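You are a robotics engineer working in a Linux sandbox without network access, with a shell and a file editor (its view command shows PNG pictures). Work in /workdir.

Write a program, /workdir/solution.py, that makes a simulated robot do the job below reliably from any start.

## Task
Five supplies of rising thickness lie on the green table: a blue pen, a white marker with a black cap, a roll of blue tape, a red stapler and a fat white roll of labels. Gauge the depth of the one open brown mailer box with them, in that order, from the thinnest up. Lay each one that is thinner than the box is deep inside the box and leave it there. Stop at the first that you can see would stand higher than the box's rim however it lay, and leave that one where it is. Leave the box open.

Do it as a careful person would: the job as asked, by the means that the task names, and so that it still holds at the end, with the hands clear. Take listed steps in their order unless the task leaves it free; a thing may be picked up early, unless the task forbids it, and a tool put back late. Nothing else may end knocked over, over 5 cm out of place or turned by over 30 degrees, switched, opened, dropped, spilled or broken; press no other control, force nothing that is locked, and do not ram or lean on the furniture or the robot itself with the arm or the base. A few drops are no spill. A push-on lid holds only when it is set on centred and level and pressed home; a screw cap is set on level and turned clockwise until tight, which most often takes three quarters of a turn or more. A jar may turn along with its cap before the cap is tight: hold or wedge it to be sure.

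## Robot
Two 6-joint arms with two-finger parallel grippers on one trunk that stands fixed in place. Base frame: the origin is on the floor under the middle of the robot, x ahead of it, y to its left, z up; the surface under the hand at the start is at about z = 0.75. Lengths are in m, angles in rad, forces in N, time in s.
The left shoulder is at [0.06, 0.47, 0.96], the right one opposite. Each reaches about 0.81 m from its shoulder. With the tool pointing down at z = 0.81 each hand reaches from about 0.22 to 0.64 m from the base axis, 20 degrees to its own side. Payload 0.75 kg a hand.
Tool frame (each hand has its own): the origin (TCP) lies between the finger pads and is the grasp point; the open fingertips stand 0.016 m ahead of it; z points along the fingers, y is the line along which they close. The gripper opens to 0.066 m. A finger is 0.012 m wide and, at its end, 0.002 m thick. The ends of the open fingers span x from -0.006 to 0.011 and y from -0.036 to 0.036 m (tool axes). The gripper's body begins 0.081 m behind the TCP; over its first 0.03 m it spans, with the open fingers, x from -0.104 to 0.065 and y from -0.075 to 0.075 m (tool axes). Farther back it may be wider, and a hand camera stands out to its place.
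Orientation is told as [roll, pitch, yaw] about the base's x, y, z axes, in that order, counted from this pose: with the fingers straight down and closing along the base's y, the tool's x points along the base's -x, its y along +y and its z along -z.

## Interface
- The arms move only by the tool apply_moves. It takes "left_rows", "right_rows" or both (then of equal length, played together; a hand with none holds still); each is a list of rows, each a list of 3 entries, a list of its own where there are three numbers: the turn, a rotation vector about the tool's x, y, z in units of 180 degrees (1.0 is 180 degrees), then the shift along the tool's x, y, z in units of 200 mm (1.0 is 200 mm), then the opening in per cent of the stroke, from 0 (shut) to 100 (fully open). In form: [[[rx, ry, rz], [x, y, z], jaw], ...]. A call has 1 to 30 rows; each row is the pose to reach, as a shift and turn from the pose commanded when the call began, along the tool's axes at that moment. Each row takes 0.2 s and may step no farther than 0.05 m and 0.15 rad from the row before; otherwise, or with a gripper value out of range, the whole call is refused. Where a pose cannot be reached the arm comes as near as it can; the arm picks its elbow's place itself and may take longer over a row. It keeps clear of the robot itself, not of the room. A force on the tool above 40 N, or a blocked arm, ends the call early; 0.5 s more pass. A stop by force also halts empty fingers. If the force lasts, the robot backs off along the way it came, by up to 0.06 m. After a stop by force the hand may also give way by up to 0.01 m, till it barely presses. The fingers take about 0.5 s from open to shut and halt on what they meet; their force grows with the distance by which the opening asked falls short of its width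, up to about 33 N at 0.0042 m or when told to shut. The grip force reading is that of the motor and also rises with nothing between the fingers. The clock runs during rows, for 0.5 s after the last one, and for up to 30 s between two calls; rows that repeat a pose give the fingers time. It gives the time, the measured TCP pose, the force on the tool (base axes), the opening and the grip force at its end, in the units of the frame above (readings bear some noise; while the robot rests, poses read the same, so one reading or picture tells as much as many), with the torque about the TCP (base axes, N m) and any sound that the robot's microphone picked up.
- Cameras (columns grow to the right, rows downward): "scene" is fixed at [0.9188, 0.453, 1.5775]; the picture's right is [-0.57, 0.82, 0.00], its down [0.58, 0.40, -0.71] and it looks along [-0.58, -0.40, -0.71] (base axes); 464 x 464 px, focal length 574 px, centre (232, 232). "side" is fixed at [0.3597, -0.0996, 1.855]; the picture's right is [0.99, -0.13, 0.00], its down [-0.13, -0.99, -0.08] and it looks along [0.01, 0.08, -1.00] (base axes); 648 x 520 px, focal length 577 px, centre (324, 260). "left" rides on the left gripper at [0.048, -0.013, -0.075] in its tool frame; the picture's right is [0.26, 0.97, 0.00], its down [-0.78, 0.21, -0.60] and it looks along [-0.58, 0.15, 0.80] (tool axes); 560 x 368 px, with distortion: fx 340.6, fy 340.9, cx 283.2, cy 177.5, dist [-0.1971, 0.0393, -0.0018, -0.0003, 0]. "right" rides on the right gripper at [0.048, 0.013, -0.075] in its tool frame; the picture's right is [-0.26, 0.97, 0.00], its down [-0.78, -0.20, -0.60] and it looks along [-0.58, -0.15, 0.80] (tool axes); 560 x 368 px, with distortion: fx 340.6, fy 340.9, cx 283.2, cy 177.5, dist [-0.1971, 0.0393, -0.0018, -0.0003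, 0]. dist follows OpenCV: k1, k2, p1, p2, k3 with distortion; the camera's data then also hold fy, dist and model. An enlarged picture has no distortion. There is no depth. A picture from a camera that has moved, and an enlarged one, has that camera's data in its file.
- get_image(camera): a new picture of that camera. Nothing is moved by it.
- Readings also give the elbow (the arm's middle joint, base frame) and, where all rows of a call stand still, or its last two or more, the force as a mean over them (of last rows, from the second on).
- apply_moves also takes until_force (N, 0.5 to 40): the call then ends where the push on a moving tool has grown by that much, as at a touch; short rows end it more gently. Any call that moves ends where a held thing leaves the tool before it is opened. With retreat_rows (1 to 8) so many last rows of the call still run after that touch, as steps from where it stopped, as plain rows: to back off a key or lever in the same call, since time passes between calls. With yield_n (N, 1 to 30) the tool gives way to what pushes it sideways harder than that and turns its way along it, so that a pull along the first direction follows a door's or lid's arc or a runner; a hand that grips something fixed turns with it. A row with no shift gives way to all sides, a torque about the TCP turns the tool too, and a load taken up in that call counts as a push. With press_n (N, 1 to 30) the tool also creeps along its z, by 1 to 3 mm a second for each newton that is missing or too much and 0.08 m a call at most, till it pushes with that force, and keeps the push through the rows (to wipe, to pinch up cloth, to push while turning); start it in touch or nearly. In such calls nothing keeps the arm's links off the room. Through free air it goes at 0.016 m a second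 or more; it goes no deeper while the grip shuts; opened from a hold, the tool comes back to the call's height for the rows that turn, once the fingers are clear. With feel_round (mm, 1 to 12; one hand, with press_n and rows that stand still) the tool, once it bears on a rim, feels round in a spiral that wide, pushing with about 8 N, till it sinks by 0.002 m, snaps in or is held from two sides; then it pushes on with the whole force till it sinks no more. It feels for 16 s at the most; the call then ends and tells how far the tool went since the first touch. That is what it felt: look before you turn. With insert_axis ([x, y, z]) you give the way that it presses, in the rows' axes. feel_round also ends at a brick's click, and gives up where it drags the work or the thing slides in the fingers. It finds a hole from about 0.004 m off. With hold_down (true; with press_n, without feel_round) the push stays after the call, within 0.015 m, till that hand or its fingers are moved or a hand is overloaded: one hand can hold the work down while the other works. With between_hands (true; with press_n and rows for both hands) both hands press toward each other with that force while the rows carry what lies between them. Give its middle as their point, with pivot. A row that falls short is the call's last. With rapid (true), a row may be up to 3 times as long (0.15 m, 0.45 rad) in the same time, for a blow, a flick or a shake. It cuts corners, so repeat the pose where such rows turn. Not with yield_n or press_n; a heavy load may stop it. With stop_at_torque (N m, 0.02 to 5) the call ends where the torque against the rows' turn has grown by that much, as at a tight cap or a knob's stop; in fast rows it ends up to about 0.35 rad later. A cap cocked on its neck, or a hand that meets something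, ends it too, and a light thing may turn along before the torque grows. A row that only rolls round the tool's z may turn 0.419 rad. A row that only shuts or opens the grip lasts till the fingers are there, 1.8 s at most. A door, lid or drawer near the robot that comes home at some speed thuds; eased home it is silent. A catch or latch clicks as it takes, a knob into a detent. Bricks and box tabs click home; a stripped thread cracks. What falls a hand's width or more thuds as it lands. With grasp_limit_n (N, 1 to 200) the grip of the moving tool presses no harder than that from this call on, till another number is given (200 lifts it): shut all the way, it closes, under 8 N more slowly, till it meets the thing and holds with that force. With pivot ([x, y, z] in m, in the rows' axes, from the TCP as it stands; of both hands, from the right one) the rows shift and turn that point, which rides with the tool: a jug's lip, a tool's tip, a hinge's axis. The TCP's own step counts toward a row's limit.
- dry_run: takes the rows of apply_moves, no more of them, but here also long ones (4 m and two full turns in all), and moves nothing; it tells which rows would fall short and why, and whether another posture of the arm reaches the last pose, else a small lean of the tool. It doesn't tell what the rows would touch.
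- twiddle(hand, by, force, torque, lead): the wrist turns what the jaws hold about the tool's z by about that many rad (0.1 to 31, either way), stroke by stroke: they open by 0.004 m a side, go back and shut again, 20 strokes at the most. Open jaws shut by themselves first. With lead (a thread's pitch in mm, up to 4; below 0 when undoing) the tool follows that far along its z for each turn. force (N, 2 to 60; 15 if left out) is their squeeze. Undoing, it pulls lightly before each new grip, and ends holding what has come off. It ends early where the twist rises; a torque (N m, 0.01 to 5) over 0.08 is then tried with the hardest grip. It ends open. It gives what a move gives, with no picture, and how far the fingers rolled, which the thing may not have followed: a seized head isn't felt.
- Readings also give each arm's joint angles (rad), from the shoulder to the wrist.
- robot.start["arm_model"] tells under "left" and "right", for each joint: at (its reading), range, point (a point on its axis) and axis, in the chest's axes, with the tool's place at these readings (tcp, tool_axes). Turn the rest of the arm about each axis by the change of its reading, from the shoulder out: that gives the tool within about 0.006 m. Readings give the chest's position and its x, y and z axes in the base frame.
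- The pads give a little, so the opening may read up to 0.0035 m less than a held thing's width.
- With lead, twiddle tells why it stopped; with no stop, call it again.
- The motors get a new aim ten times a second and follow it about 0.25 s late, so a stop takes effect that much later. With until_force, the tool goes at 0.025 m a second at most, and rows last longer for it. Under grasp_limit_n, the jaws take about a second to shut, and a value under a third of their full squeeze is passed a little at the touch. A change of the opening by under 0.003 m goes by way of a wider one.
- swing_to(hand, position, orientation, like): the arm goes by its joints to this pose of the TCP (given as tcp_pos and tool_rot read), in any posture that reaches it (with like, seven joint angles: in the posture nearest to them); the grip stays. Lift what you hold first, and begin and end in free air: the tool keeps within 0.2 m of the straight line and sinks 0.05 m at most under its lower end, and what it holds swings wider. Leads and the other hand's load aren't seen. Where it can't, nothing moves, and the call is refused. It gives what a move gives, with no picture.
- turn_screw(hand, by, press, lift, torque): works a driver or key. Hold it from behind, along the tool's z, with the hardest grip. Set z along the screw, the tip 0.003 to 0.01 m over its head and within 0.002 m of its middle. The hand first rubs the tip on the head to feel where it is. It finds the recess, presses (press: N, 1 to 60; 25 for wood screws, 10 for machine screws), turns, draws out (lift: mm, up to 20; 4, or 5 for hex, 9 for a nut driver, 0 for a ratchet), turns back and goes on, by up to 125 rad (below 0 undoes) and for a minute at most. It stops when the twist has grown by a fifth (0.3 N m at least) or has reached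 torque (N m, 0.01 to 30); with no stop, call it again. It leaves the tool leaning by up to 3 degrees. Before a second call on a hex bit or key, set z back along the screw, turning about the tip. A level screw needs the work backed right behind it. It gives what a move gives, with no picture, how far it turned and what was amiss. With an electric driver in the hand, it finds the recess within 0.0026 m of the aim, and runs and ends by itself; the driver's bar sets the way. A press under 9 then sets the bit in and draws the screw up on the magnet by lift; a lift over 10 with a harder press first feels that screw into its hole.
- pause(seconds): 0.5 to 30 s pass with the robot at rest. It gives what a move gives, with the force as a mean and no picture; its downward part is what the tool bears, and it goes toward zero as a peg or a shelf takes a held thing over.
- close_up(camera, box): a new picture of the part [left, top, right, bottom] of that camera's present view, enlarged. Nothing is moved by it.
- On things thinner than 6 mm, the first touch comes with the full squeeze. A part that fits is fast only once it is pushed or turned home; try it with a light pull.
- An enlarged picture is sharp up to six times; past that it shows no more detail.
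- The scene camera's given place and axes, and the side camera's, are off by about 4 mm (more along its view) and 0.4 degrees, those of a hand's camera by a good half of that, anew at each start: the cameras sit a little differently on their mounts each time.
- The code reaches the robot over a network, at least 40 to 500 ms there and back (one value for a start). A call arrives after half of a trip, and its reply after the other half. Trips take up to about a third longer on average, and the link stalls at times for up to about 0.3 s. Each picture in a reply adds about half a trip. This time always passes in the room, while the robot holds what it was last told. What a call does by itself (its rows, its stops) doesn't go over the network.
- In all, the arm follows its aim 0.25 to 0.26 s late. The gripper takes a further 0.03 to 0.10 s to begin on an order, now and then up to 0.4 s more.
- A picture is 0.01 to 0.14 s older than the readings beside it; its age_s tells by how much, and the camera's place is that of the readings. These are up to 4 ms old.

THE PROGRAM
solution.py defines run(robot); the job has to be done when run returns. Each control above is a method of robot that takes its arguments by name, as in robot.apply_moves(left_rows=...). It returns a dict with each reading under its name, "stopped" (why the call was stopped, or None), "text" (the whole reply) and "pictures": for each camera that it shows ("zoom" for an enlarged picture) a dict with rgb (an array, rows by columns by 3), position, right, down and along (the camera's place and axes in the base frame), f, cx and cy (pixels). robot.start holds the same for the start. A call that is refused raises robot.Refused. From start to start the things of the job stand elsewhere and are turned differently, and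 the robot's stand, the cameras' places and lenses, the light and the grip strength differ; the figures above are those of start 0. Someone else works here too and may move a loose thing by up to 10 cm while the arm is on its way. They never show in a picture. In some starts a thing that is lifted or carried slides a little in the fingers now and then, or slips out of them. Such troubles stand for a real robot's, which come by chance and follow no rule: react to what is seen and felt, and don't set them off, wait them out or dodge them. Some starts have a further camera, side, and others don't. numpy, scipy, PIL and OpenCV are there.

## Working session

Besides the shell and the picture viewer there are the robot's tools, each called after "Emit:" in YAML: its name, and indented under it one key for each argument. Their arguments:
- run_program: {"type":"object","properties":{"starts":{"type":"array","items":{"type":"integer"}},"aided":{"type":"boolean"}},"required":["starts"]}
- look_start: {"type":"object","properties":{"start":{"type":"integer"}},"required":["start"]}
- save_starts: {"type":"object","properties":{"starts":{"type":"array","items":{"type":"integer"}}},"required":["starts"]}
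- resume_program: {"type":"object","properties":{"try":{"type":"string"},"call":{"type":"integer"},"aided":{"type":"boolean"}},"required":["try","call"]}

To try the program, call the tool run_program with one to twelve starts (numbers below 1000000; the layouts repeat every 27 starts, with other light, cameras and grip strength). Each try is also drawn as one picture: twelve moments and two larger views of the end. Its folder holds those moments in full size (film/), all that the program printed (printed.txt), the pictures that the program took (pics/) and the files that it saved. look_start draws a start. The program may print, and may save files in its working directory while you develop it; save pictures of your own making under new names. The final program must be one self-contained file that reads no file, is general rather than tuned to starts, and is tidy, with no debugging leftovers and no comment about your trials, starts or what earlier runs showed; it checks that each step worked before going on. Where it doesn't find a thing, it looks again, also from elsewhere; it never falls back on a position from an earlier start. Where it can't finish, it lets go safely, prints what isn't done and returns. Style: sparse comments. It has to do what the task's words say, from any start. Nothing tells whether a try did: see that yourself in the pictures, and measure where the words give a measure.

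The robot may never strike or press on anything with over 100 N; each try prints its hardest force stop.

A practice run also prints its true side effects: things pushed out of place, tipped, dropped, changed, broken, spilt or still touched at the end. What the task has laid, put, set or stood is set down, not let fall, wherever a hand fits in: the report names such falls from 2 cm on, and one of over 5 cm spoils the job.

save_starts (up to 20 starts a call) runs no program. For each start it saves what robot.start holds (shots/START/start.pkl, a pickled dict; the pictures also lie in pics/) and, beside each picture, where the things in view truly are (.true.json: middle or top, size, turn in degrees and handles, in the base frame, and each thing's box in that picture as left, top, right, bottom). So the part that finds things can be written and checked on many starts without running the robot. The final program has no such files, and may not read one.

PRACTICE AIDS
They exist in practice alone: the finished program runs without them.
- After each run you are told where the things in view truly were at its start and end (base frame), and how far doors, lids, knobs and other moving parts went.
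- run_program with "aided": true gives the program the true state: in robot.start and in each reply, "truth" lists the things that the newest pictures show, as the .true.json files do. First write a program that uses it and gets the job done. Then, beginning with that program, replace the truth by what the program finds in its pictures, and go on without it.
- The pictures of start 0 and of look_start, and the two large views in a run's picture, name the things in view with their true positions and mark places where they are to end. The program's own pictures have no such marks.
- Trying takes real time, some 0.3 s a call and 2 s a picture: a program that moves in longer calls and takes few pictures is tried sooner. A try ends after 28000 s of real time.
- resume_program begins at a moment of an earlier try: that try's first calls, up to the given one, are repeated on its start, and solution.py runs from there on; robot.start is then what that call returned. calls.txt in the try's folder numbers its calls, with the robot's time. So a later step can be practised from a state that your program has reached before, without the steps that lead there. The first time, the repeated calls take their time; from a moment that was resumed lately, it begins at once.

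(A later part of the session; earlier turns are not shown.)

```bash
cd /workdir; cat src/a_kin.py src/e_arm.py
```

```text
import math
from contextlib import suppress
from itertools import takewhile

import cv2
import numpy as np
from scipy import ndimage
from scipy.spatial.transform import Rotation

TABLE = 0.75
UP = np.array([0.0, 0.0, 1.0])
DOWN = np.diag([-1.0, 1.0, -1.0])


def turn(axis, angle):
    angle = np.asarray(angle, float)
    i, j = (axis + 1) % 3, (axis + 2) % 3
    R = np.zeros(angle.shape + (3, 3))
    R[..., axis, axis] = 1
    R[..., i, i] = R[..., j, j] = np.cos(angle)
    R[..., j, i] = np.sin(angle)
    R[..., i, j] = -R[..., j, i]
    return R


def rotvec(R):
    return Rotation.from_matrix(R).as_rotvec()


def rotmat(v):
    return Rotation.from_rotvec(v).as_matrix()


def wrap(angle, period=2 * math.pi):
    return (angle + period / 2) % period - period / 2


def norm(v):
    return np.linalg.norm(v, axis=-1)


def apply(R, v):
    return np.einsum("...ij,...j->...i", R, v)


# ---------------------------------------------------------------- arms

SIDE = {"left": 1, "right": -1}
OTHER = {"left": "right", "right": "left"}
UPPER, FORE, HAND, CRANK = 0.3058, 0.3, 0.1998, 0.196
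TIP, STROKE, PINCH = 0.016, 0.066, np.array([0.002, 0, 0.008])
FLANGE = np.array([[0.0, 0, 1], [0, 1, 0], [-1, 0, 0]])
Q_LOW = np.array([-2.2, -1.2, 0.38, -2.2, 0.3, -2.9])
Q_HIGH = np.array([2.2, 1.205, 2.75, 2.2, 2.05, 2.9])
STRETCHED = 1.0


def shoulder(hand):
    return np.array([0.06, 0.47 * SIDE[hand], 0.96])


def links(hand, q):
    """Origin and axes of the upper arm, forearm, wrist link and tool at joint angles q."""
    a, s, e, r, w, t = np.moveaxis(np.asarray(q, float), -1, 0)
    heading = turn(2, a)
    upper = heading @ turn(1, s + CRANK - math.pi / 2)
    elbow = shoulder(hand) + UPPER * upper[..., 0]
    fore = heading @ turn(1, s + e - math.pi / 2) @ turn(0, r)
    wrist = elbow + FORE * fore[..., 0]
    link = fore @ turn(1, w)
    return (elbow, upper), (wrist, fore), (wrist, link), (wrist + HAND * link[..., 0], link @ turn(0, t) @ FLANGE)


def overhang(q):
    """How far out from the shoulder the wrist is, seen from above."""
    return UPPER * np.sin(q[..., 1] + CRANK) + FORE * np.sin(q[..., 1] + q[..., 2])


def forward(hand, q):
    return links(hand, q)[3]


def inverse(hand, p, R):
    """Elbow-up joint angles for a tool pose, and whether they are usable."""
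    d = p - HAND * R[..., 2] - shoulder(hand)
    a = np.arctan2(d[..., 1], d[..., 0])
    length = norm(d)
    bend = np.arccos(np.clip((length ** 2 - UPPER ** 2 - FORE ** 2) / (2 * UPPER * FORE), -1, 1))
    s = (np.arctan2(norm(d[..., :2]), d[..., 2]) - CRANK
         - np.arctan2(FORE * np.sin(bend), UPPER + FORE * np.cos(bend)))
    e = bend + CRANK
    M = np.swapaxes(turn(2, a) @ turn(1, s + e - math.pi / 2), -1, -2) @ R @ FLANGE.T
    q = np.stack([a, s, e, np.arctan2(M[..., 1, 0], -M[..., 2, 0]),
                  np.arccos(np.clip(M[..., 0, 0], -1, 1)),
                  np.arctan2(M[..., 0, 1], M[..., 0, 2])], -1)
    return q, np.all((q > Q_LOW) & (q < Q_HIGH), -1)


def tool_spheres(hand, gap):
    """Rows of x, y, z, radius in the tool frame; the fingers come first."""
    balls = []
    for s in (-1, 1):
        for x0, x1, z, r in ((-0.003, 0.008, 0.013, 0.003), (-0.006, 0.01, 0.001, 0.006),
                             (-0.01, 0.013, -0.015, 0.0095), (-0.014, 0.016, -0.036, 0.015),
                             (-0.006, 0.006, -0.06, 0.016)):
            balls += [(x, s * (gap / 2 + min(r, 0.015)), z, r) for x in (x0, x1)]
    for s in (-1, 1):
        for x, y in ((0.008, 0.064), (0.014, 0.04), (0.019, 0.014)):
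            balls += [(k * x, s * y, -0.086, 0.016) for k in (-1, 1)]
        balls += [(-0.106, s * 0.008, -0.116, 0.021), (-0.086, s * 0.008, -0.129, 0.021)]
    balls += [(0.055, -0.015 * SIDE[hand], -0.084, 0.013), (-0.05, 0, -0.128, 0.017), (0, 0, -0.114, 0.031)]
    return np.array(balls)


FINGERS = 20
LINK_SPHERES = (
    np.array([(0, 0, 0, 0.055), (-0.05, 0, 0, 0.05), (-0.11, 0, 0, 0.04), (-0.17, 0, 0, 0.04)]),
    np.array([(0, 0.015, 0, 0.021), (0, -0.015, 0, 0.021), (-0.005, 0, 0, 0.028), (-0.03, 0, 0, 0.028),
              (-0.058, 0, 0, 0.028), (-0.085, 0, 0, 0.028), (-0.064, -0.023, 0, 0.027),
              (-0.085, -0.023, 0, 0.027), (-0.115, 0, 0, 0.026), (-0.14, 0, 0, 0.026), (-0.165, 0, 0, 0.026),
              (-0.19, 0, 0, 0.026), (-0.215, 0, 0, 0.028), (-0.245, 0, 0, 0.04), (-0.27, 0, 0, 0.048)]),
    np.array([(0.025, 0.013, 0, 0.02), (0.025, -0.013, 0, 0.02), (0.052, 0.011, 0.002, 0.023),
              (0.052, -0.011, 0.002, 0.023), (0.048, 0, 0.02, 0.023)]))


def arm_spheres(hand, q, tool):
    frames = links(hand, q)[::-1]
    parts = (tool,) + LINK_SPHERES[::-1]
    centres = [p[:, None] + balls[:, :3] @ np.swapaxes(R, 1, 2) for (p, R), balls in zip(frames, parts)]
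    return np.concatenate(centres, 1), np.concatenate([balls[:, 3] for balls in parts])


def joints_of(reading, hand):
    a, s, _, e, r, w, t = reading[hand + "_joint angles"]
    k = -SIDE[hand]
    return np.array([k * a, s, e, k * r, w, k * t])


def pose_of(reading, hand):
    R = Rotation.from_euler("xyz", reading[hand + "_tool_rot"]).as_matrix() @ DOWN
    return np.array(reading[hand + "_tcp_pos"]), R


# ---------------------------------------------------------------- motion

class Trouble(Exception):
    """A step did not go as planned; the job looks again and retries."""


class Change(Trouble):
    """Something is no longer where it was; the pose that was tried is not to blame."""


class Halt(Trouble):
    """The robot has cut a move short because of the force that it reads."""


class Missing(Trouble):
    """A thing is nowhere to be seen."""


WEIGHT = {"tape": 0.7, "stapler": 2.3}


def strokes(path, way, paces):
    """Joint goals along a path, each with the way its joints last turned and its pace, in separate strokes.

    On a stretched arm, friction reads as enough force to halt it if shoulder and elbow turn opposite ways.
    There they take turns instead, in short strokes up and down during which both push the same way.
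    """
    goal, parts = path[0], [[]]
    for k, (q, pace) in enumerate(zip(path[1:], paces), 2):
        turned = np.clip(way + (q - goal) / 0.003, -1, 1)
        if q[2] < STRETCHED:
            down = 1 if way[1] > 0 else -1
            due = down * (q - goal)[1:3] * (0.7, 0.4)
            if due.min() < -(0.0003 if due.max() <= 0 else 0.003 if down > 0 or k == len(path) else 0.011):
                down = -down
            turned[1:3] = down
            if (way[1:3] != down).any():
                parts.append([(goal, np.r_[way[0], down, down, way[3:]], 0.022)])
            q = np.r_[q[0], down * np.maximum(down * q[1:3], down * goal[1:3]), q[3:]]
        goal, way = q, turned
        parts[-1].append((goal, way, pace))
    return [[np.array(column) for column in zip(*part)] for part in parts if part]


def spaced(hand, start, aims, paces):
    """Tool poses for rows that lead from a pose through these joint aims, each within its pace."""
    aims = np.vstack([inverse(hand, *start)[0], aims])
    P, R = forward(hand, np.concatenate([np.linspace(a, b, 9)[1:] for a, b in zip(aims, aims[1:])]))
    shifts = norm(np.diff(P, axis=0, prepend=start[0][None]))
    turns = norm(rotvec(np.swapaxes(np.concatenate([start[1][None], R[:-1]]), 1, 2) @ R))
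    pace = np.repeat(paces, 8)
    rows = np.cumsum(np.maximum(shifts / pace, turns / np.minimum(5 * pace, 0.12)))
    picks = np.searchsorted(rows, np.linspace(0, rows[-1], int(rows[-1]) + 2)[1:-1]).tolist() + [-1]
    return [(P[k], R[k]) for k in picks]


class Arm:
    def __init__(self, robot, world, hand, rng):
        self.robot, self.world, self.hand, self.rng = robot, world, hand, rng
        self.jaw, self.load, self.way_back = STROKE, None, None
        self.take(robot.start)
        self.aim, self.goal, self.way = None, self.q, np.zeros(6)

    def take(self, reading):
        self.reading = self.world.reading = reading
        self.q = joints_of(reading, self.hand)
        self.pose = pose_of(reading, self.hand)
        self.width = reading[self.hand + "_gripper_width"]
        self.world.set_arm(self.hand, self.q)

    def lead(self, q, way):
        """How far each joint's aim must lie past its goal to overcome weight and friction."""
        reach, weight = overhang(q), WEIGHT.get(self.load and self.load[0], 0)
        friction = np.tile([0.003, 0.004, 0.008, 0.005, 0.005, 0.006], (len(q), 1))
        friction[:, 1] += (0.035 + 0.003 * weight) * reach
        sag = np.outer(0.006 + (0.035 + 0.009 * weight) * reach, np.eye(6)[1]) + (0.01 + 0.002 * weight) * np.eye(6)[2]
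        return way * friction - sag

    def sync(self):
        """Makes the commanded pose known by commanding one in which the arm stays as it is."""
        self.goal, self.way = self.q, np.zeros(6)
        p, R = forward(self.hand, self.q + self.lead(self.q[None], 0)[0])
        try:
            self.take(self.robot.swing_to(hand=self.hand, position=p.tolist(),
                                          orientation=Rotation.from_matrix(R @ DOWN).as_euler("xyz").tolist(),
                                          like=self.reading[self.hand + "_joint angles"]))
            self.aim = self.pose if self.reading["stopped"] else (p, R)
        except self.robot.Refused:
            self.aim = self.pose

    def send(self, poses):
        """Plays absolute poses as rows."""
        while poses:
            p0, R0 = self.aim
            rows = []
            for p, R in poses[:30]:
                spin = rotvec(R0.T @ R)
                if norm(spin) > 2.6:
                    break
                rows.append([(spin / math.pi).tolist(), ((p - p0) @ R0 / 0.2).tolist(), 100 * self.jaw / STROKE])
            try:
                self.take(self.robot.apply_moves(**{self.hand + "_rows": rows}))
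                stopped = self.reading["stopped"] or "out of reach" in self.reading["text"] and "a pose is out of reach"
            except self.robot.Refused as refusal:
                stopped = refusal
            if stopped:
                DEBUG("STOP", self.reading["text"])
                self.sync()
                kind = Change if "left the tool" in str(stopped) else Halt if "force" in str(stopped) else Trouble
                raise kind(f"the {self.hand} arm halted ({stopped})")
            self.aim, poses = poses[len(rows) - 1], poses[len(rows):]

    def play(self, path, pace, resumes=3):
        """Follows a joint path; pace is the longest step of a row at each of its points."""
        if self.aim is None:
            self.sync()
        poses, pace = [self.aim], np.broadcast_to(pace, len(path))
        for goals, ways, paces in strokes(np.vstack([self.goal, path]), self.way, pace):
            poses += spaced(self.hand, poses[-1], goals + self.lead(goals, ways), paces)
            self.goal, self.way = goals[-1], ways[-1]
        try:
            self.send(poses[1:])
        except Halt:
            k = norm((path - self.q) * LEVER).argmin()
            if not resumes or self.q[2] > STRETCHED + 0.1 or self.pose[0][2] < FLOOR + 0.025:
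                raise
            fading = np.maximum(1 - np.arange(1, len(path) - k + 1) / min(len(path) - k, 10), 0)
            self.play(path[k:] + np.outer(fading, self.q - path[k]), pace[k:], resumes - 1)

    def space(self):
        return Space(self.world, self.hand, max(self.width, self.jaw), self.load)

    def laden(self, q):
        """Whether the shoulder may be too weak to raise the load in this posture."""
        return self.load is not None and self.load[0] == HEAVY and overhang(q) > 0.565

    def go(self, p, R, berth=None):
        """Goes to a pose or, given a berth, as far as the last place on the way that has so much room."""
        space, q = self.space(), np.clip(inverse(self.hand, p, R)[0], Q_LOW, Q_HIGH)
        if self.laden(q):
            space.limits[:, 1] = min(q[1], self.goal[1]) if self.laden(self.goal) else Q_LOW[1], max(q[1], self.goal[1])
        path = route(space, self.goal, q, self.rng)
        if path is None:
            raise Trouble(f"there is no free path for the {self.hand} arm")
        path = resample(path, 0.003)
        gaps = space.clearances(path)
        if berth:
            path = path[:1 + np.max(np.flatnonzero(gaps[:, 0] > berth), initial=1)]
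        room = ndimage.minimum_filter1d(gaps[:len(path), :3].min(1), 15)
        DEBUG("go", self.hand, "room", (space.clearances(path).min(0) * 1000).round(), "ends", (space.clearances(path[[0, -1]])[:, 0] * 1000).round(), "len", len(path) * 3, "s e", np.round(q[1:3], 2))
        self.play(path, np.clip(room * 0.7, 0.01, 0.036))

    def line(self, p, R):
        p0, R0 = forward(self.hand, self.goal)
        spin = rotvec(R0.T @ R)
        t = np.linspace(0, 1, int(max(norm(p - p0) / 0.003, norm(spin) / 0.02)) + 2)[1:, None]
        path, _ = inverse(self.hand, p0 + t * (p - p0), R0 @ rotmat(t * spin))
        if norm(forward(self.hand, path[-1])[0] - p) > 0.005 or abs(path - path.clip(Q_LOW, Q_HIGH)).max() > 0.05:
            raise Trouble(f"the place is out of the {self.hand} arm's reach")
        self.play(path, 0.012)

    def above(self, p, R, height):
        """The best place over a pose to come down from or to rise to, with the fingers sliding in their own plane."""
        space, flat = self.space(), UP - R[:, 1] * R[2, 1]
        options = []
        for way in (flat, UP, flat - R[:, 2], -R[:, 2], flat - 3 * R[:, 2]):
            for part in (1, 0.7, 0.4):
                target = p + way / max(way[2], 0.3) * height * part
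                q, ok = inverse(self.hand, np.linspace(p, target, 6)[1:], np.tile(R, (5, 1, 1)))
                droop = max(q[-1, 1] - q[0, 1] + 0.55 * height, 0) * self.laden(q[0])
                options.append((space.strain(q).mean() + 2 * (1 - part) + 20 * droop + 1e3 * (not ok.all()), target))
        return min(options, key=lambda option: option[0])[1]

    def rise(self, height):
        p, R = forward(self.hand, self.goal)
        self.line(self.above(p, R, height), R)

    def unswing(self, p, R, swing, floor):
        """Comes down to a pose on an arc round the low end of a swung thing, which the floor turns back."""
        name, held = self.load
        balls = thing_spheres(name)
        spokes = (placed(balls, held) - PINCH) @ turn(1, -np.linspace(swing, 0, 30)) @ R.T
        end = spokes[:, spokes[0, :, 2].argmin()]
        heights = np.maximum(floor + balls[0, 3] - 0.004 - spokes[..., 2].min(1) - (p + R @ PINCH)[2], 0.014)
        space = Space(self.world, self.hand, self.width)
        for share in (1, 0.75, 0.5):
            arc = p + np.c_[share * (end[-1] - end)[:, :2], heights]
            arc = np.vstack([np.linspace(arc[0] + 0.02 * UP, arc[0], 6, endpoint=False), arc])
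            path, ok = inverse(self.hand, arc, np.tile(R, (len(arc), 1, 1)))
            room = space.clearances(path)[:, 0]
            DEBUG("   unswing", share, ok.all(), room.min())
            if ok.all() and room.min() > min(room[-1] - 0.005, 0.01):
                self.go(arc[0], R)
                return self.play(path, 0.006)
        raise Trouble(f"the {name} has swung in the fingers")

    def lower(self, p, R, beyond, back_off=0.0):
        """Steps down to a pose, or this far beyond it, until a touch; returns how far above the pose it got."""
        outward = p - HAND * R[:, 2] - shoulder(self.hand)
        slant = max(0.05 - outward[2] / norm(outward), 0) * (self.goal[2] < STRETCHED)
        up, heights, pushes = UP + slant * outward / norm(outward), [], []
        for step in range(14):
            aim = 0.014 - 0.003 * step
            self.line(p + aim * up, R)
            heights.append(self.pose[0][2] - p[2])
            pushes.append(self.reading[self.hand + "_contact_force"][2])
            DEBUG("   lower", round(aim * 1000), "pos", np.round((self.pose[0] - p) * 1000, 1), self.reading[self.hand + "_contact_force"])
            touched = (step > 1 and heights[-3] - heights[-1] < 0.001 or heights[-1] > aim + 0.013
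                       or pushes[-1] > min(np.median(pushes[:3]) + 7, 15))
            if touched or heights[-1] < 0.0015 - beyond:
                break
        self.goal, self.way = self.q, np.zeros(6)
        tips = placed(tool_spheres(self.hand, self.width)[:FINGERS], self.pose)[:, 2].min()
        with suppress(Halt):
            if back_off and tips < FLOOR + 0.022 and (touched or heights[-1] > aim + 0.005):
                self.line(self.pose[0] + back_off * up, self.pose[1])
            else:
                self.send(spaced(self.hand, self.aim, self.q + self.lead(self.q[None], 0), 0.03))
        DEBUG("   relaxed", np.round((self.pose[0] - p) * 1000, 1), self.reading[self.hand + "_contact_force"])
        return heights[-1]

    def grip(self, opening):
        self.jaw = opening
        self.send([self.aim] * 3)

    def prop(self, back, p, R):
        self.jaw = 0.004
        self.go(back, R)
        self.way_back = back, R
        self.line(p, R)

    def park(self):
        if self.way_back:
            pose, self.way_back = self.way_back, None
            self.line(*pose)
        side = SIDE[self.hand]
        rest = np.array([0.05, 0.2 * side, 0.97]), turn(2, -side * math.pi / 2) @ DOWN
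        if abs(self.q - inverse(self.hand, *rest)[0]).max() > 0.1:
            self.go(*rest)
```

```bash
cd /workdir; cat src/b_world.py
```

```text
# ---------------------------------------------------------------- things

FLOOR, RIM = TABLE + 0.003, TABLE + 0.084
INNER = np.array([0.162, 0.1405])
HINGE = np.array([0.0, 0.151, TABLE + 0.082])
OPEN_LID, LID_MARGIN = math.radians(112), 0.014
ORDER = ("pen", "marker", "tape", "stapler", "labels")
SIZE = {"pen": (0.142, 0.011, 0.01), "marker": (0.135, 0.019, 0.018), "tape": (0.112, 0.112, 0.025),
        "stapler": (0.15, 0.038, 0.058), "labels": (0.09, 0.09, 0.106)}
BORE = {"tape": 0.038, "labels": 0.0}
HEAVY = "stapler"


def slab(P, low, high):
    gaps = [np.maximum(low[i] - P[..., i], P[..., i] - high[i]) for i in range(len(low))]
    outside = np.sqrt(sum(np.maximum(g, 0) ** 2 for g in gaps))
    return outside + np.minimum(np.maximum.reduce(gaps), 0)


def thing_distance(name, P):
    """Signed distance of points in the thing's frame, whose origin is under its middle."""
    length, width, height = SIZE[name]
    if name in BORE:
        flat = np.stack([np.hypot(P[..., 0], P[..., 1]), P[..., 2]], -1)
        return slab(flat, (BORE[name] or -1, 0), (length / 2, height))
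    return slab(P, (-length / 2, -width / 2, 0), (length / 2, width / 2, height))


def thing_spheres(name):
    length, width, height = SIZE[name]
    if name in BORE:
        r = height / 2
        return np.array([((length / 2 - r) * math.cos(a), (length / 2 - r) * math.sin(a), r, r)
                         for a in np.arange(14) * math.pi / 7])
    r = min(width, height) / 2
    return np.array([(x, 0, z, r) for z in sorted({r, height - r})
                     for x in np.linspace(r - length / 2, length / 2 - r, 7)])


def local(P, pose):
    return (P - pose[0]) @ pose[1]


def flat_pose(x, y, yaw, z=TABLE):
    return np.array([x, y, z]), turn(2, yaw)


def compose(a, b):
    return a[0] + apply(a[1], b[0]), a[1] @ b[1]


def invert(pose):
    R = np.swapaxes(pose[1], -1, -2)
    return -apply(R, pose[0]), R


def placed(balls, pose):
    return pose[0][..., None, :] + balls[:, :3] @ np.swapaxes(pose[1], -1, -2)


def lid_axes(angle):
    """Columns: along the hinge, up the lid, and out of its inner face."""
    return turn(0, math.pi - angle)


class Box:
    """The open mailer: x runs along the hinge and y toward it."""
    STEP, CORNER, SHAPE = 0.005, np.array([0, -0.27, TABLE - 0.02]), (62, 142, 116)
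    fields = {}

    def __init__(self, x, y, yaw, lid):
        self.state = np.array([x, y, yaw, lid])
        self.pose = flat_pose(x, y, yaw, 0.0)

    @staticmethod
    def body_distance(Q):
        return np.minimum.reduce([slab(Q, (0.162, -0.152, 0), (0.176, 0.151, RIM)),
                                  slab(Q, (-1, -0.146, 0), (0.176, -0.1405, RIM)),
                                  slab(Q, (-1, 0.1405, 0), (0.176, 0.151, RIM))])

    @staticmethod
    def lid_distance(Q, angle):
        L = (Q - HINGE) @ lid_axes(angle)
        return np.minimum.reduce([slab(L, (-1, 0, -0.003), (0.17, 0.302, 0.002)),
                                  slab(L, (-1, 0.302, -0.003), (0.18, 0.38, 0.002)),
                                  slab(L, (0.165, 0, 0), (0.17, 0.295, 0.068)),
                                  slab(L, (0.176, 0.302, 0), (0.18, 0.365, 0.07))])

    @classmethod
    def field(cls, degrees):
        """Distance to the box; the lid falls flat if it is nudged, so it counts as thicker than it is."""
        if degrees not in cls.fields:
            Q = np.stack(np.indices(cls.SHAPE, np.float32), -1) * cls.STEP + cls.CORNER
            lid = cls.lid_distance(Q, math.radians(degrees)) - LID_MARGIN * (degrees < 160)
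            cls.fields[degrees] = np.minimum(cls.body_distance(Q), lid).astype(np.float32)
        return cls.fields[degrees]

    def folded(self, P):
        """Points in the box's frame, mirrored into one half of it."""
        Q = local(P, self.pose)
        Q[..., 0] = abs(Q[..., 0])
        return Q

    def distance(self, P):
        index = np.moveaxis((self.folded(P) - self.CORNER) / self.STEP, -1, 0)
        return ndimage.map_coordinates(self.field(round(math.degrees(self.state[3]))), index,
                                       order=1, mode="nearest")

    def hides(self, P, eye):
        """Whether the box stands between the points and an eye."""
        Q, way = local(P, self.pose), (eye - P) @ self.pose[1]
        steps = np.arange(0.003, 0.55, 0.0035)[:, None]
        Q = np.float32(Q[..., None, :] + np.minimum(steps / norm(way)[..., None, None], 1) * way[..., None, :])
        Q[..., 0] = abs(Q[..., 0])
        return np.minimum(self.body_distance(Q), self.lid_distance(Q, self.state[3])).min(-1) < -0.0004

    def parts(self):
        """Corners of the body and of the lid with its flaps."""
        body = np.array([(x, y, z) for x in (-0.18, 0.18) for y in (-0.155, 0.155) for z in (TABLE, RIM)])
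        lid = np.array([(x, y, z) for x in (-0.185, 0.185) for y in (0, 0.385) for z in (-0.005, 0.07)])
        return placed(body, self.pose), placed(lid @ lid_axes(self.state[3]).T + HINGE, self.pose)

    def inset(self, P):
        """How far points are inside the walls, seen from above."""
        return np.min(INNER - abs(local(P, self.pose)[..., :2]), -1)


class World:
    """What the arms must keep clear of."""
    CELL, CORNER, SHAPE = 0.005, np.array([0.1, -0.8]), (180, 320)
    CELLS = np.dstack([np.stack(np.indices(SHAPE), -1) * CELL + CORNER, np.full(SHAPE, TABLE)])
    CLUTTER_HEIGHT = 0.085

    def __init__(self):
        self.box = self.reading = None
        self.things = {}
        self.clutter = self.bare = np.full(self.SHAPE, -1.0)
        self.arms = {}

    def lookup(self, grid, P):
        index = np.moveaxis((P[..., :2] - self.CORNER) / self.CELL, -1, 0)
        return ndimage.map_coordinates(grid, index, order=1, mode="nearest")

    def fixed_distance(self, P):
        return np.minimum(self.box.distance(P), slab(P, (-0.3, -0.6, 0), (0.18, 0.6, TABLE + 0.083)) + 0.003)

    def other_arm_distance(self, hand, P):
        balls = self.arms[OTHER[hand]]
        gaps = (P * P).sum(-1)[..., None] - 2 * P @ balls[:, :3].T + (balls[:, :3] ** 2).sum(1)
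        return (np.sqrt(abs(gaps)) - balls[:, 3]).min(-1)

    def loose_distance(self, P, skip=()):
        d = np.full(P.shape[:-1], 0.2)
        for name, pose in self.things.items():
            if name not in skip:
                d = np.minimum(d, thing_distance(name, local(P, pose)))
        beside, height = self.lookup(self.clutter, P), P[..., 2] - TABLE
        mound = np.maximum.reduce([beside, 0.7 * (beside + height - 0.035), height - self.CLUTTER_HEIGHT])
        return np.minimum(d, mound)

    def set_arm(self, hand, q):
        (elbow, _), (wrist, _), _, (p, R) = links(hand, q)
        balls = [(*(p + R @ c), r) for c, r in (((0, 0, -0.03), 0.06), ((0, 0, -0.1), 0.085),
                                                ((-0.09, 0, -0.12), 0.045))]
        balls += [(*c, 0.055) for c in np.linspace(wrist, elbow, 4)]
        balls += [(*shoulder(hand), 0.1), (*(shoulder(hand) + elbow) / 2, 0.07)]
        self.arms[hand] = np.array(balls)


# ---------------------------------------------------------------- paths

LEVER = np.array([0.5, 0.5, 0.35, 0.2, 0.22, 0.12])
BRACKET = np.array([[-0.106, 0, -0.116], [-0.086, 0, -0.129]])


def self_clearance(hand, q):
    """Gap between the gripper's bracket and the forearm, and between the hand and its own base."""
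    _, (wrist, fore), _, (p, R) = links(hand, q)
    P = (p[:, None] + BRACKET @ np.swapaxes(R, 1, 2) - wrist[:, None]) @ fore
    bracket = slab(P, (-0.3, -0.045, -0.022), (0, 0.022, 0.022)).min(1) - 0.01
    body = p - 0.1 * R[..., 2]
    return np.minimum(bracket, norm((body - shoulder(hand))[:, :2]) - 0.17)


class Space:
    """Clearance of one arm, with what it carries, as a function of its joint angles."""

    def __init__(self, world, hand, gap=STROKE, load=None):
        self.world, self.hand = world, hand
        self.tool = tool_spheres(hand, gap)
        self.skip, self.up, self.dangle = (), None, 0
        self.limits = np.array([Q_LOW, Q_HIGH])
        if load:
            name, held = load
            balls = thing_spheres(name)
            self.tool = np.vstack([self.tool, np.c_[placed(balls, held), balls[:, 3]]])
            self.skip, self.up = (name,), held[1][:, 2]
            self.dangle = 0.05 if name in BORE else norm(placed(balls, held) - PINCH).max() + balls[0, 3]

    def swing_gaps(self, q):
        """Gaps to what the load would meet if it swung down in the fingers."""
        if not self.dangle:
            return np.ones((len(q), 1))
        p, R = forward(self.hand, q)
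        level = np.cross(R[..., 1], UP)[:, None] * np.array([0, 0, -0.7, 0.7])[:, None]
        C = (p + R @ PINCH)[:, None] + self.dangle * (level - np.outer([0.5, 1, 0.7, 0.7], UP))
        C[..., 2] = np.maximum(C[..., 2], FLOOR)
        return np.minimum(self.world.fixed_distance(C), self.world.loose_distance(C, self.skip) + 0.02)

    def gaps(self, q):
        """Gaps to the fixed obstacles, to the table and what lies on it, to the arm itself, and for a swing."""
        C, r = arm_spheres(self.hand, q, self.tool)
        n = len(self.tool)
        fixed = np.minimum(self.world.fixed_distance(C), self.world.other_arm_distance(self.hand, C))
        loose = np.minimum(self.world.loose_distance(C[:, :n], self.skip), C[:, :n, 2] - FLOOR)
        own = np.c_[self_clearance(self.hand, q) + 0.015, 0.2 * (q[:, 2] - Q_LOW[2]) + 0.005]
        return fixed - r, loose + 0.008 - r[:n], own, self.swing_gaps(q) + 0.012

    def clearances(self, q):
        return np.stack([gaps.min(1) for gaps in self.gaps(q)], 1)

    def lid_gap(self, q):
        (C, r), box = arm_spheres(self.hand, q[None], self.tool), self.world.box
        return (box.lid_distance(box.folded(C), box.state[3]) - r).min()

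    def strain(self, q):
        *gaps, swing = self.gaps(q)
        gaps = np.hstack(gaps + [0.02 + 0.5 * swing])
        cost = (np.maximum(0.05 - gaps, 0) ** 3).sum(1) * 600 + np.maximum(0.03 - gaps.min(1), 0) ** 2 * 600
        R = forward(self.hand, q)[1]
        up = -R[:, 2, 2] if self.up is None else R[:, 2] @ self.up
        return cost + (1 - up) ** 2 * (0.02 if self.up is None else 0.15)


def resample(path, step=None, count=None):
    along = np.r_[0, np.cumsum(norm(np.diff(path, axis=0) * LEVER) + 1e-9)]
    at = np.linspace(0, along[-1], count or int(along[-1] / step) + 2)
    return np.stack([np.interp(at, along, path[:, j]) for j in range(6)], 1)


def connect(slack, start, goal, limits, rng, tries=900):
    """Two random trees grown toward each other; None if they do not meet."""
    def grow(tree, target, reach):
        nodes, parents = tree
        i = int(np.argmin(norm((np.array(nodes) - target) * LEVER)))
        line = resample(np.array([nodes[i], target]), 0.012)[1:]
        part = line[:reach]
        blocked = np.flatnonzero(slack(part) < 0)
        n = blocked[0] if len(blocked) else len(part)
        for k in sorted({*range(3, n, 4), n - 1} - {-1}):
            nodes.append(line[k])
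            parents.append(i)
            i = len(nodes) - 1
        return n > 0, n == len(line)

    def branch(tree):
        i, out = len(tree[0]) - 1, []
        while i >= 0:
            out.append(tree[0][i])
            i = tree[1][i]
        return out

    trees = ([start], [-1]), ([goal], [-1])
    if grow(trees[0], goal, 999)[1]:
        return np.array([start, goal])
    for k in range(tries):
        a, b = trees[k % 2], trees[1 - k % 2]
        seed = a[0][rng.integers(len(a[0]))]
        target = np.clip(seed + rng.normal(size=6) * rng.choice([0.02, 0.06, 0.15]) / LEVER, *limits)
        if grow(a, target, 16)[0] and grow(b, a[0][-1], 999)[1]:
            return np.array(branch(trees[0])[::-1] + branch(trees[1]))
    return None


def ease(space, path, slack):
    """Shorten a path and push it away from obstacles."""
    def merit(q):
        return space.strain(q).mean() + 0.02 * len(q) * ((np.diff(q, axis=0) * LEVER) ** 2).sum()

    path = resample(path, 0.012)
    for rounds in range(3):
        q = resample(path, count=int(np.clip(len(resample(path, 0.018)), 6, 60)))
        n = len(q) - 2
        smooth = np.linalg.inv(2.2 * np.eye(n) - np.eye(n, k=1) - np.eye(n, k=-1))
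        value, step = merit(q), 0.02
        for _ in range(22):
            probes = q[1:-1] + np.r_[np.zeros((1, 6)), np.diag(0.001 / LEVER)][:, None]
            costs = space.strain(probes.reshape(-1, 6)).reshape(7, n)
            slope = (costs[1:] - costs[0]).T / 0.001 / len(q) - 0.04 * len(q) * np.diff(q, 2, axis=0) * LEVER
            way = smooth @ slope
            way /= norm(way).max() + 1e-12
            while step > 3e-4:
                trial = q.copy()
                trial[1:-1] = np.clip(q[1:-1] - step * way / LEVER, *space.limits)
                new = merit(trial)
                if new < value and slack(resample(trial, 0.01)).min() > -0.002:
                    q, value, step, path = trial, new, min(step * 1.6, 0.05), trial
                    break
                step /= 2
            else:
                break
    return path, value


def route(space, start, goal, rng):
    """A joint path that keeps the widest berth it can; only near its ends may it be as tight as they are."""
    ends = np.array([start, goal])
    at_ends = space.clearances(ends) - 0.003

    def slack(q):
        away = norm((q[:, None] - ends) * LEVER)[..., None]
        return (space.clearances(q) - np.minimum((at_ends + 0.2 * away).min(1), berth)).min(1)

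    for near, swing in ((0.022, 0.022), (0.012, 0.015), (0.012, -1), (0.004, -1), (-0.004, -1)):
        berth, found = np.array([near, near, near, swing]), []
        for _ in range(3):
            path = connect(slack, start, goal, space.limits, rng)
            if path is None:
                break
            found.append(ease(space, path, slack))
            if len(path) == 2:
                break
        if found:
            return min(found, key=lambda f: f[1])[0]
    return None
```

```bash
cd /workdir; cat src/c_plan.py; cat src/x_debug.py; cat low.sh brief.sh show.sh
```

```text
# ---------------------------------------------------------------- grasps and places

# A carry is one row of numbers: which hand, how it grips, and how the thing lies when let go.
WHICH, RELAY, FLIP, LEVEL, ALONG, LEAN, ROUND, TILT, AT_X, AT_Y, YAW, SLOPE, ROLL = range(13)
SPAN = {"pen": (1, 1, 1, 0, 0.05, 0.8, 0, 0.2, 0.16, 0.14, 3.2, 0.8, 1.1),
        "marker": (1, 1, 1, 0, 0.045, 0.8, 0, 0.25, 0.16, 0.14, 3.2, 0.8, 1.1),
        "tape": (1, 1, 1, 1, 0, 0.65, 3.2, 0.2, 0.16, 0.14, 3.2, 0.7, 0.6),
        "stapler": (1, 1, 1, 1, 0.035, 0.8, 0, 0.15, 0.16, 0.14, 3.2, 0.6, 0.1)}
TIP_HEIGHT = {"pen": (0, 0), "marker": (0, 0), "tape": (0, 0.006), "stapler": (0, 0.024)}
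WIDTH = {"pen": 0.01, "marker": 0.018, "tape": 0.018, "stapler": 0.038}
OPEN = {"pen": 0.046, "marker": 0.054, "tape": 0.054, "stapler": STROKE}
LET_GO = 0.018
RELAY_COST = 1.2
SIGHTLINE = np.array([-0.46, 0, 0.88])


def hand_of(carry):
    return "left" if carry[WHICH] > 0 else "right"


def turn_round(carry):
    """Rewrites a carry for a thing that lies end for end to how it was thought to."""
    carry[[FLIP, ALONG, LEAN, TILT, SLOPE, ROLL]] *= -1
    carry[YAW] += math.pi


def tip_height(name, X):
    return np.where(X[..., LEVEL] > 0, *TIP_HEIGHT[name][::-1])


def grip_pose(name, X):
    """The tool's pose in the frame of the thing that it holds."""
    lean, height = X[..., LEAN], tip_height(name, X)
    R = turn(1, lean) @ DOWN @ turn(2, math.pi * (X[..., FLIP] > 0))
    tip = np.stack([X[..., ALONG], 0 * lean, height + 0.007 * abs(np.sin(lean))], -1)
    if name == "tape":
        tip[..., 1] = (SIZE[name][0] / 2 + BORE[name]) / 2
        tip[..., 0] = -np.tan(lean) * (SIZE[name][2] - height) / 2
    return tip - TIP * R[..., 2], R


def pick_pose(name, X, pose):
    if name in BORE:
        pose = pose[0], turn(2, X[..., ROUND])
    p, R = grip_pose(name, X)
    tip, R = p + TIP * R[..., 2], turn(0, X[..., TILT]) @ R
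    return compose(pose, (tip + abs(X[..., TILT, None]) * OPEN[name] / 2 * UP - TIP * R[..., 2], R))


def laying(name, X, site):
    """The tool's and the thing's pose at release, with its low end down, and the pose in which it settles."""
    length, width, height = SIZE[name]
    R = site[1] @ turn(2, X[..., YAW]) @ turn(0, X[..., ROLL]) @ turn(1, X[..., SLOPE])
    uphill = -R[..., 2] * (1, 1, 0) if name in BORE else R[..., 0] * R[..., 2:, 0] * (1, 1, 0)
    uphill /= norm(uphill)[..., None] + 1e-9
    sine = norm(R[..., 2, :2]) if name in BORE else abs(R[..., 2, 0])
    cosine = np.sqrt(1 - sine ** 2)
    under = length / 2 * sine + height / 2 * cosine
    p, G = compose((-R[..., 2] * height / 2, R), grip_pose(name, X))
    corners = np.array([(x, y * (WIDTH[name] + LET_GO) / 2, TIP) for x in (-0.006, 0.008) for y in (-1, 1)])
    rise = np.maximum(under, -placed(corners, (p, G))[..., 2].min(-1))
    foot = site[0] + (X[..., [AT_X, AT_Y, AT_Y]] @ (site[1] * (1, 1, 0)).T - p + 0.05 * G[..., 2]) * (1, 1, 0)
    middle = foot + rise[..., None] * UP
    rest = (foot + uphill * (length / 2 * (1 - cosine) + height / 2 * sine)[..., None] * 0.8,
            turn(2, np.arctan2(R[..., 1, 0], R[..., 0, 0])))
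    return (middle + p, G), (middle - R[..., 2] * height / 2, R), rest, rise - height / 2


def worry(gap, wanted):
    t = np.maximum(1 - gap / wanted, 0)
    return 8 * np.minimum(t, 1) ** 3 + 24 * np.maximum(t - 1, 0)


def overlap(name, gap):
    """Cost of a thing coming to lie near or on others in the box; on the tape, the stapler would reach the rim."""
    if name == "stapler":
        return np.interp(gap, (-0.026, -0.019, 0, 0.008, 0.018, 0.035), (18, 8, 6, 3.6, 0.9, 0))
    return 0.15 * worry(np.maximum(gap, -0.005), 0.03)


def crowding(first, first_rest, second, second_rest, second_tool):
    """Cost of a thing lying in the way of a later thing or of the hand that brings it."""
    def gap(balls, pose):
        C = (placed(balls, pose) - first_rest[0][..., None, :]) @ first_rest[1]
        return (thing_distance(first, C) - balls[:, 3]).min(-1)

    return (overlap(second, gap(thing_spheres(second), second_rest))
            + worry(gap(tool_spheres("left", WIDTH[second] + LET_GO), second_tool), 0.022))


class Planner:
    """Chooses hand, grip and place for each thing by a stochastic search."""

    def __init__(self, world, rng):
        self.world, self.rng = world, rng
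        self.plans, self.values, self.failures = {}, {}, []
        self.relays, self.detours = dict.fromkeys(SPAN, 0), np.zeros(2)

    def posture_cost(self, name, X, pose, gap, floor):
        cost = np.zeros(len(X))
        for hand, sign in SIDE.items():
            mine = (X[:, WHICH] > 0) == (sign > 0)
            if not mine.any():
                continue
            p, R = pose[0][mine], pose[1][mine]
            q, _ = inverse(hand, p, R)
            margin = np.minimum(q - Q_LOW, Q_HIGH - q)
            beyond = norm(p - HAND * R[..., 2] - shoulder(hand)) - (UPPER + FORE)
            tool = tool_spheres(hand, gap)
            C, r = arm_spheres(hand, q, tool)
            n = len(tool)
            fixed = np.minimum((self.world.fixed_distance(C) - r).min(1),
                               (self.world.box.distance(C[:, :n] + 0.035 * UP) - r[:n]).min(1))
            cost[mine] = (worry(fixed, 0.04) + worry(self_clearance(hand, q), 0.01)
                          + 0.5 * worry(np.delete(margin, 2, 1).min(1), 0.15) + worry(Q_HIGH[2] + 0.1 - q[:, 2], 0.1)
                          + worry(margin[:, 2] - 0.02, 0.22) + 300 * np.maximum(beyond, 0)
                          + worry((self.world.loose_distance(C[:, :n], (name,)) - r[:n]).min(1), 0.022)
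                          + worry((C[:, FINGERS:, 2] - r[FINGERS:]).min(1) - floor, 0.025))
        for p, R in self.failures:
            cost += 1.5 * np.exp(-(norm(pose[0] - p) / 0.04) ** 2 - 3 * ((pose[1] - R) ** 2).sum((1, 2)))
        return cost

    def grip_cost(self, name, X):
        body = np.vstack([tool_spheres(hand, 0)[FINGERS:] for hand in SIDE])
        p, R = grip_pose(name, X)
        C = placed(body, (p, R))
        lever = X[:, ALONG] / (0.025 if name == "stapler" else 0.045)
        return (worry((thing_distance(name, C) - body[:, 3]).min(1), 0.012) + lever ** 2 + 0.4 * X[:, LEAN] ** 2
                + 0.5 * worry((C[..., 2] - body[:, 3]).min(1), 0.025) + 0.4 * (X[:, LEVEL] > 0)
                + 0.4 * worry(-R[:, 2] @ SIGHTLINE, 0.6))

    def pick_cost(self, name, X, pose):
        p, R = pick_pose(name, X, pose)
        shoulders = np.where(X[:, [WHICH]] > 0, shoulder("left"), shoulder("right"))
        burden = worry(0.6 - norm((p - HAND * R[..., 2] - shoulders)[:, :2]), 0.08) * (name == HEAVY)
        return self.posture_cost(name, X, (p, R), OPEN[name], TABLE) + 5 * abs(X[:, TILT]) + burden

    def lay_cost(self, name, X, site):
        tool, pose, rest, sink = laying(name, X, site)
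        balls = thing_spheres(name)
        C, r = np.hstack([placed(balls, pose), placed(balls, rest)]), np.tile(balls[:, 3], 2)
        gaps = self.world.loose_distance(C, (name,)) - r
        gap, sink = gaps.min(1), sink + np.clip(0.006 - gaps[:, :len(balls)].min(1), 0, 0.008)
        return (self.posture_cost(name, X, tool, WIDTH[name] + LET_GO, site[0][2])
                + (overlap(name, gap) if site[0][2] > TABLE else worry(gap, 0.03))
                + worry((self.world.box.distance(C) - r).min(1), 0.028)
                + np.interp(sink, (0, 0.014, 0.037, 0.14), (0, 0.6, 2.9, 54)) + 0.2 * X[:, ROLL] ** 2), tool, rest

    def site(self):
        p, R = self.world.box.pose
        return p + FLOOR * UP, R

    def carry_cost(self, name, X, others):
        cost, tool, rest = self.lay_cost(name, X, self.site())
        balls = thing_spheres(name)
        cost += worry((self.world.box.inset(placed(balls, rest)) - balls[:, 3]).min(1), 0.015)
        for other, (other_tool, _, other_rest, _) in others.items():
            pair = (name, rest, other, other_rest, other_tool), (other, other_rest, name, rest, tool)
            cost += crowding(*pair[ORDER.index(other) < ORDER.index(name)])
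        direct = X[:, RELAY] < 0
        cost += (X[:, RELAY] > 0) * (RELAY_COST * 2 ** self.relays[name] + np.where(X[:, WHICH] > 0, *self.detours))
        if direct.any():
            cost[direct] += self.pick_cost(name, X[direct], self.world.things[name])
        return cost + self.grip_cost(name, X)

    def minimise(self, cost, span, known=None, held=None):
        """Random starts, thinned out while each is refined by an evolution strategy; a held grip is kept."""
        if held is not None:
            grip = np.where(np.arange(len(span)) < AT_X, held, 0)
            X, value = self.minimise(lambda X: cost(X + grip), span * (np.arange(len(span)) >= AT_X), held - grip)
            return X + grip, value
        X = self.rng.uniform(-span, span, (6000, len(span)))
        X[:, [TILT, SLOPE, ROLL]] *= self.rng.uniform(size=(len(X), 3))
        f = np.concatenate([cost(part) for part in np.split(X, 6)])
        group = (X[:, :LEVEL] > 0) @ 2 ** np.arange(LEVEL)
        kinds = np.unique(group)
        X = X[np.concatenate([np.argsort(f + 1e9 * (group != k))[:48 // len(kinds)] for k in kinds])]
        if known is not None:
            X = np.vstack([X, known, known])
            X[-2:, RELAY] = span[RELAY], -span[RELAY]
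        scale = span * (np.arange(len(span)) >= ALONG)
        scale[[ROUND, YAW]] *= 0.5
        limit = np.where(np.isin(np.arange(len(span)), (ROUND, YAW)), np.inf, span)
        weights = np.log(5.5 / np.arange(1, 6))
        weights /= weights.sum()
        best, value = X.copy(), cost(X)
        spread = np.tile(np.eye(len(span)) * 0.17 ** 2, (len(X), 1, 1))
        for keep, rounds in ((len(X), 12), (20, 14), (6, 24)):
            order = np.argsort(value)[:keep]
            X, best, value, spread = X[order], best[order], value[order], spread[order]
            each = np.arange(len(X))
            for _ in range(rounds):
                steps = self.rng.normal(size=(len(X), 18, len(span))) @ np.swapaxes(np.linalg.cholesky(spread), 1, 2)
                Y = np.clip(X[:, None] + steps * scale, -limit, limit)
                f = cost(Y.reshape(-1, len(span))).reshape(Y.shape[:2])
                top = np.argsort(f, 1)[:, :5]
                better = f[each, top[:, 0]] < value
                best[better], value[better] = Y[each, top[:, 0]][better], f[each, top[:, 0]][better]
                steps = steps[each[:, None], top]
                X = weights @ Y[each[:, None], top]
                spread = 0.75 * spread + 0.25 * np.swapaxes(steps, 1, 2) * weights @ steps
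        return best[value.argmin()], value.min()

    def into_box(self, name, names, held=None):
        others = {n: laying(n, self.plans[n], self.site()) for n in names if n != name and n in self.plans}
        self.plans[name], value = self.minimise(lambda X: self.carry_cost(name, X, others),
                                                np.array(SPAN[name], float), self.plans.get(name), held)
        DEBUG("   plan", name, np.round(self.plans[name], 3), round(value, 2))
        return self.plans[name], value

    def onto_table(self, name, onward=None, held=None):
        """A carry to a bare part of the table, from where the onward carry can take the thing."""
        site = flat_pose(0.36, 0, 0)
        span = np.array(SPAN[name], float)
        span[[RELAY, AT_X, AT_Y, SLOPE, ROLL]] = 0, 0.2, 0.42, 0, 0
        balls = thing_spheres(name)

        def cost(X):
            total, _, rest = self.lay_cost(name, X, site)
            total += worry((self.world.lookup(self.world.bare, placed(balls, rest)) - balls[:, 3]).min(1), 0.03)
            if held is None:
                total += self.grip_cost(name, X) + self.pick_cost(name, X, self.world.things[name])
            if onward is not None:
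                Y, taken = np.tile(onward, (len(X), 1)), []
                Y[:, TILT] = 0
                for around in np.arange(6) * math.pi / 3 if name in BORE else [0]:
                    Y[:, ROUND] = around
                    taken.append(self.pick_cost(name, Y, rest))
                total += 1.5 * np.min(taken, 0)
            return total

        X, value = self.minimise(cost, span, held=held)
        DEBUG("   relay", name, np.round(X, 3), round(value, 2))
        return (X, site), value

    def plan(self, names):
        """The next carry of the first of these things, chosen so that room is left for the others."""
        fresh = any(name not in self.plans for name in names)
        for name in names[::-1] * (2 if fresh else 1):
            X, self.values[name] = self.into_box(name, names)
        options, value = [], self.values[name]
        while True:
            k, relay = int(X[WHICH] <= 0), X[RELAY] > 0
            step, detour = self.onto_table(name, X) if relay else ((X, self.site()), 0)
            surprise = detour - self.detours[k] * relay
            options.append((value + surprise, X, step))
            if surprise < 1.5 or len(options) == 4:
                break
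            self.detours[k] = detour
            X, value = self.into_box(name, names)
        self.detours[:] = 0
        self.values[name], self.plans[name], step = min(options, key=lambda option: option[0])
        return step

    def replan(self, names, held, committed):
        """Another way for a held thing: into the box if its grip suits that, else back to the table."""
        before = self.plans[names[0]]
        X, value = self.into_box(names[0], names, held)
        if value < max(4, self.values[names[0]] + (12 if committed else 2)):
            return X, self.site()
        self.plans[names[0]] = before
        return self.onto_table(names[0], before, held)[0]

    def backstop(self, hand):
        """A free place, a place straight ahead of it with the fingertips at the lid's back, and the tool's axes."""
        hinge, axes = compose(self.world.box.pose, (HINGE, lid_axes(OPEN_LID + 0.025)))
        along, up, *angles = self.rng.uniform((-0.13, 0.2, -1.1, -1.1, -3.2), (0.13, 0.275, 1.1, 1.1, 3.2), (6000, 5)).T
        R = axes @ turn(0, angles[0]) @ turn(1, angles[1]) @ turn(2, angles[2])
        p = hinge + np.c_[along, up, 0 * up - 0.005] @ axes.T - TIP * R[..., 2]
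        back = p - 0.055 * axes[:, 2]
        q = np.array([inverse(hand, place, R)[0] for place in (back, p)])
        space = Space(self.world, hand, 0.004)
        usable = np.flatnonzero((np.minimum(q - Q_LOW, Q_HIGH - q).min((0, 2)) > 0.08) & (q[1, :, 2] > STRETCHED))
        if len(usable):
            k = usable[np.argmin(space.strain(q[0, usable]) + 0.3 * space.strain(q[1, usable]) - 4 * up[usable]
                                 + 0.1 * abs(q[0, usable, 5]))]
            DEBUG("   backstop", len(usable), np.round([along[k], up[k], R[k][:, 2] @ axes[:, 2]], 2), np.round(q[1, k], 2), (space.clearances(q[:, k]) * 1000).round()[:, :3].ravel())
            if space.clearances(q[:1, k]).min() > 0.025:
                return back[k], p[k], R[k]
        return None

    def lookout(self, target):
        """A hand and a free pose from which its camera sees the target."""
        options = []
        for hand in SIDE:
            yaw, lean, roll, far = self.rng.uniform((-3.2, -0.9, -0.5, 0.14), (3.2, 0.9, 0.5, 0.3), (1500, 4)).T
            R = turn(2, yaw) @ turn(1, lean) @ turn(0, roll) @ DOWN
            sightline = R @ (SIGHTLINE + (0, 0.125 * SIDE[hand], 0))
            p = target - sightline * far[:, None]
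            q, ok = inverse(hand, p, R)
            hidden = self.world.box.hides(target + 0 * p, p - 0.1 * sightline)
            cost = (Space(self.world, hand).strain(q) + 100 * ~ok + 5 * hidden + 2 * sightline[:, 2] - 3 * far
                    + 0.1 * abs(q[:, 5]))
            options.append((cost.min(), hand, p[cost.argmin()], R[cost.argmin()]))
        return min(options, key=lambda option: option[0])[1:]


import pickle, time, traceback
TRUE = {}
T0 = time.process_time()
NAMES = {'pen': 'pen', 'marker': 'marker pen', 'tape': 'masking tape', 'stapler': 'stapler', 'labels': 'label roll'}
import builtins
def DEBUG(*a):
    with open('log.txt', 'a') as f: builtins.print(*a, file=f)
def print(*a): DEBUG(*a); builtins.print(*a)
def CHECK(name, x):
    if x is None or not TRUE: return ''
    if name == 'box':
        t = TRUE.get('top')
        if not t: return ''
        return f"| err {np.round((x[:2]-t['top'][:2])*1000)} {math.degrees(wrap(x[2]-math.radians(t['yaw']))):.1f} lid {TRUE.get('mailer box lid',{}).get('now')}"
    t = TRUE.get(NAMES[name])
    if not t: return '| no truth'
    return f"| err {np.round((x[:2]-t['centre'][:2])*1000)} {0 if name in BORE else math.degrees(wrap(x[2]-math.radians(t['yaw']))):.0f} tilt {t.get('tilt')} z {t.get('foot_top_z')}"
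class Spy:
    def __init__(self, robot):
        self.r, self.Refused, self.n = robot, robot.Refused, 0
        self.start = robot.start
        if NO_SIDE: self.start = {**robot.start, 'pictures': {c: p for c, p in robot.start['pictures'].items() if c != 'side'}}
        self.note(robot.start, 'start')
    def note(self, reply, tag):
        for t in reply.get('truth') or []:
            if t['name'] != 'mailer box lid' or (t['now'] > 50 and t['centre'][0] < 0.95 and abs(t['centre'][1]) < 0.45): TRUE['top' if t['name'] == 'mailer box' and 'top' in t else t['name']] = t
        if tag:
            light = {k: v for k, v in {**(JOB[0].world.reading if JOB else {}), **reply}.items() if k != 'pictures'}
            light['pictures'] = {c: {k: v for k, v in p.items() if k != 'rgb'} for c, p in reply['pictures'].items()}
            light['all'] = dict(TRUE)
            if JOB: light['things'], light['box'] = dict(JOB[0].world.things), JOB[0].world.box and JOB[0].world.box.state
            pickle.dump(light, open(f'r{self.n:03d}_{tag}.pkl', 'wb'))
    def __getattr__(self, name):
        def call(**k):
            self.n += 1
            reply = getattr(self.r, name)(**k)
            self.note(reply, k.get('camera'))
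            if name != 'get_image':
                for l in reply['text'].split('\n'):
                    if not l.startswith(('left_', 'right_', 't:', 'chest', 'stops so', 'truth')) and 'joints allow' not in l: DEBUG('   TEXT', self.n, l[:300])
            if name == 'get_image': DEBUG(f"      [{self.n} {k['camera']} t={JOB[0].world.reading['t']:.0f} cpu={time.process_time()-T0:.0f}]")
            return reply
        return call
JOB = []
_init = Job.__init__
def init(self, robot): _init(self, robot); JOB.append(self)
Job.__init__ = init
_run = run
def run(robot):
    np.set_printoptions(suppress=True, linewidth=200)
    _run(Spy(robot))
NO_SIDE = False
sh show.sh $1 | grep -v -E "spot|in hand|^ +\[|^STOP|^stopped|relaxed" | awk '/^   plan /{p=$0;next} /lower/{z=$0; sub(/\].*/,"",z); n=split(z,a," "); l=l" "$2":"a[n]"/"$NF;next} {if(p!="")print p; p=""; if(l!="")print "   lower" l; l=""; print}' | tr -d ']' | cut -c1-165
for d in "$@"; do echo "== $d"; grep -E "Trying|Done|Not done|Traceback|Error|unswing" $d/log.txt | cut -c1-150; grep -E "^  swing" $d/log.txt | awk '{ if ($2>0.25 || $2<-0.25) print }'; grep "^go" $d/log.txt | tr -d '[]' | awk '{ if (m=="" || $4<m) m=$4 } END {print "min room", m}'; done
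grep -v -E "^(left_|right_|chest|t:|stops|.*joints allow)" $1/log.txt | cut -c1-190
```

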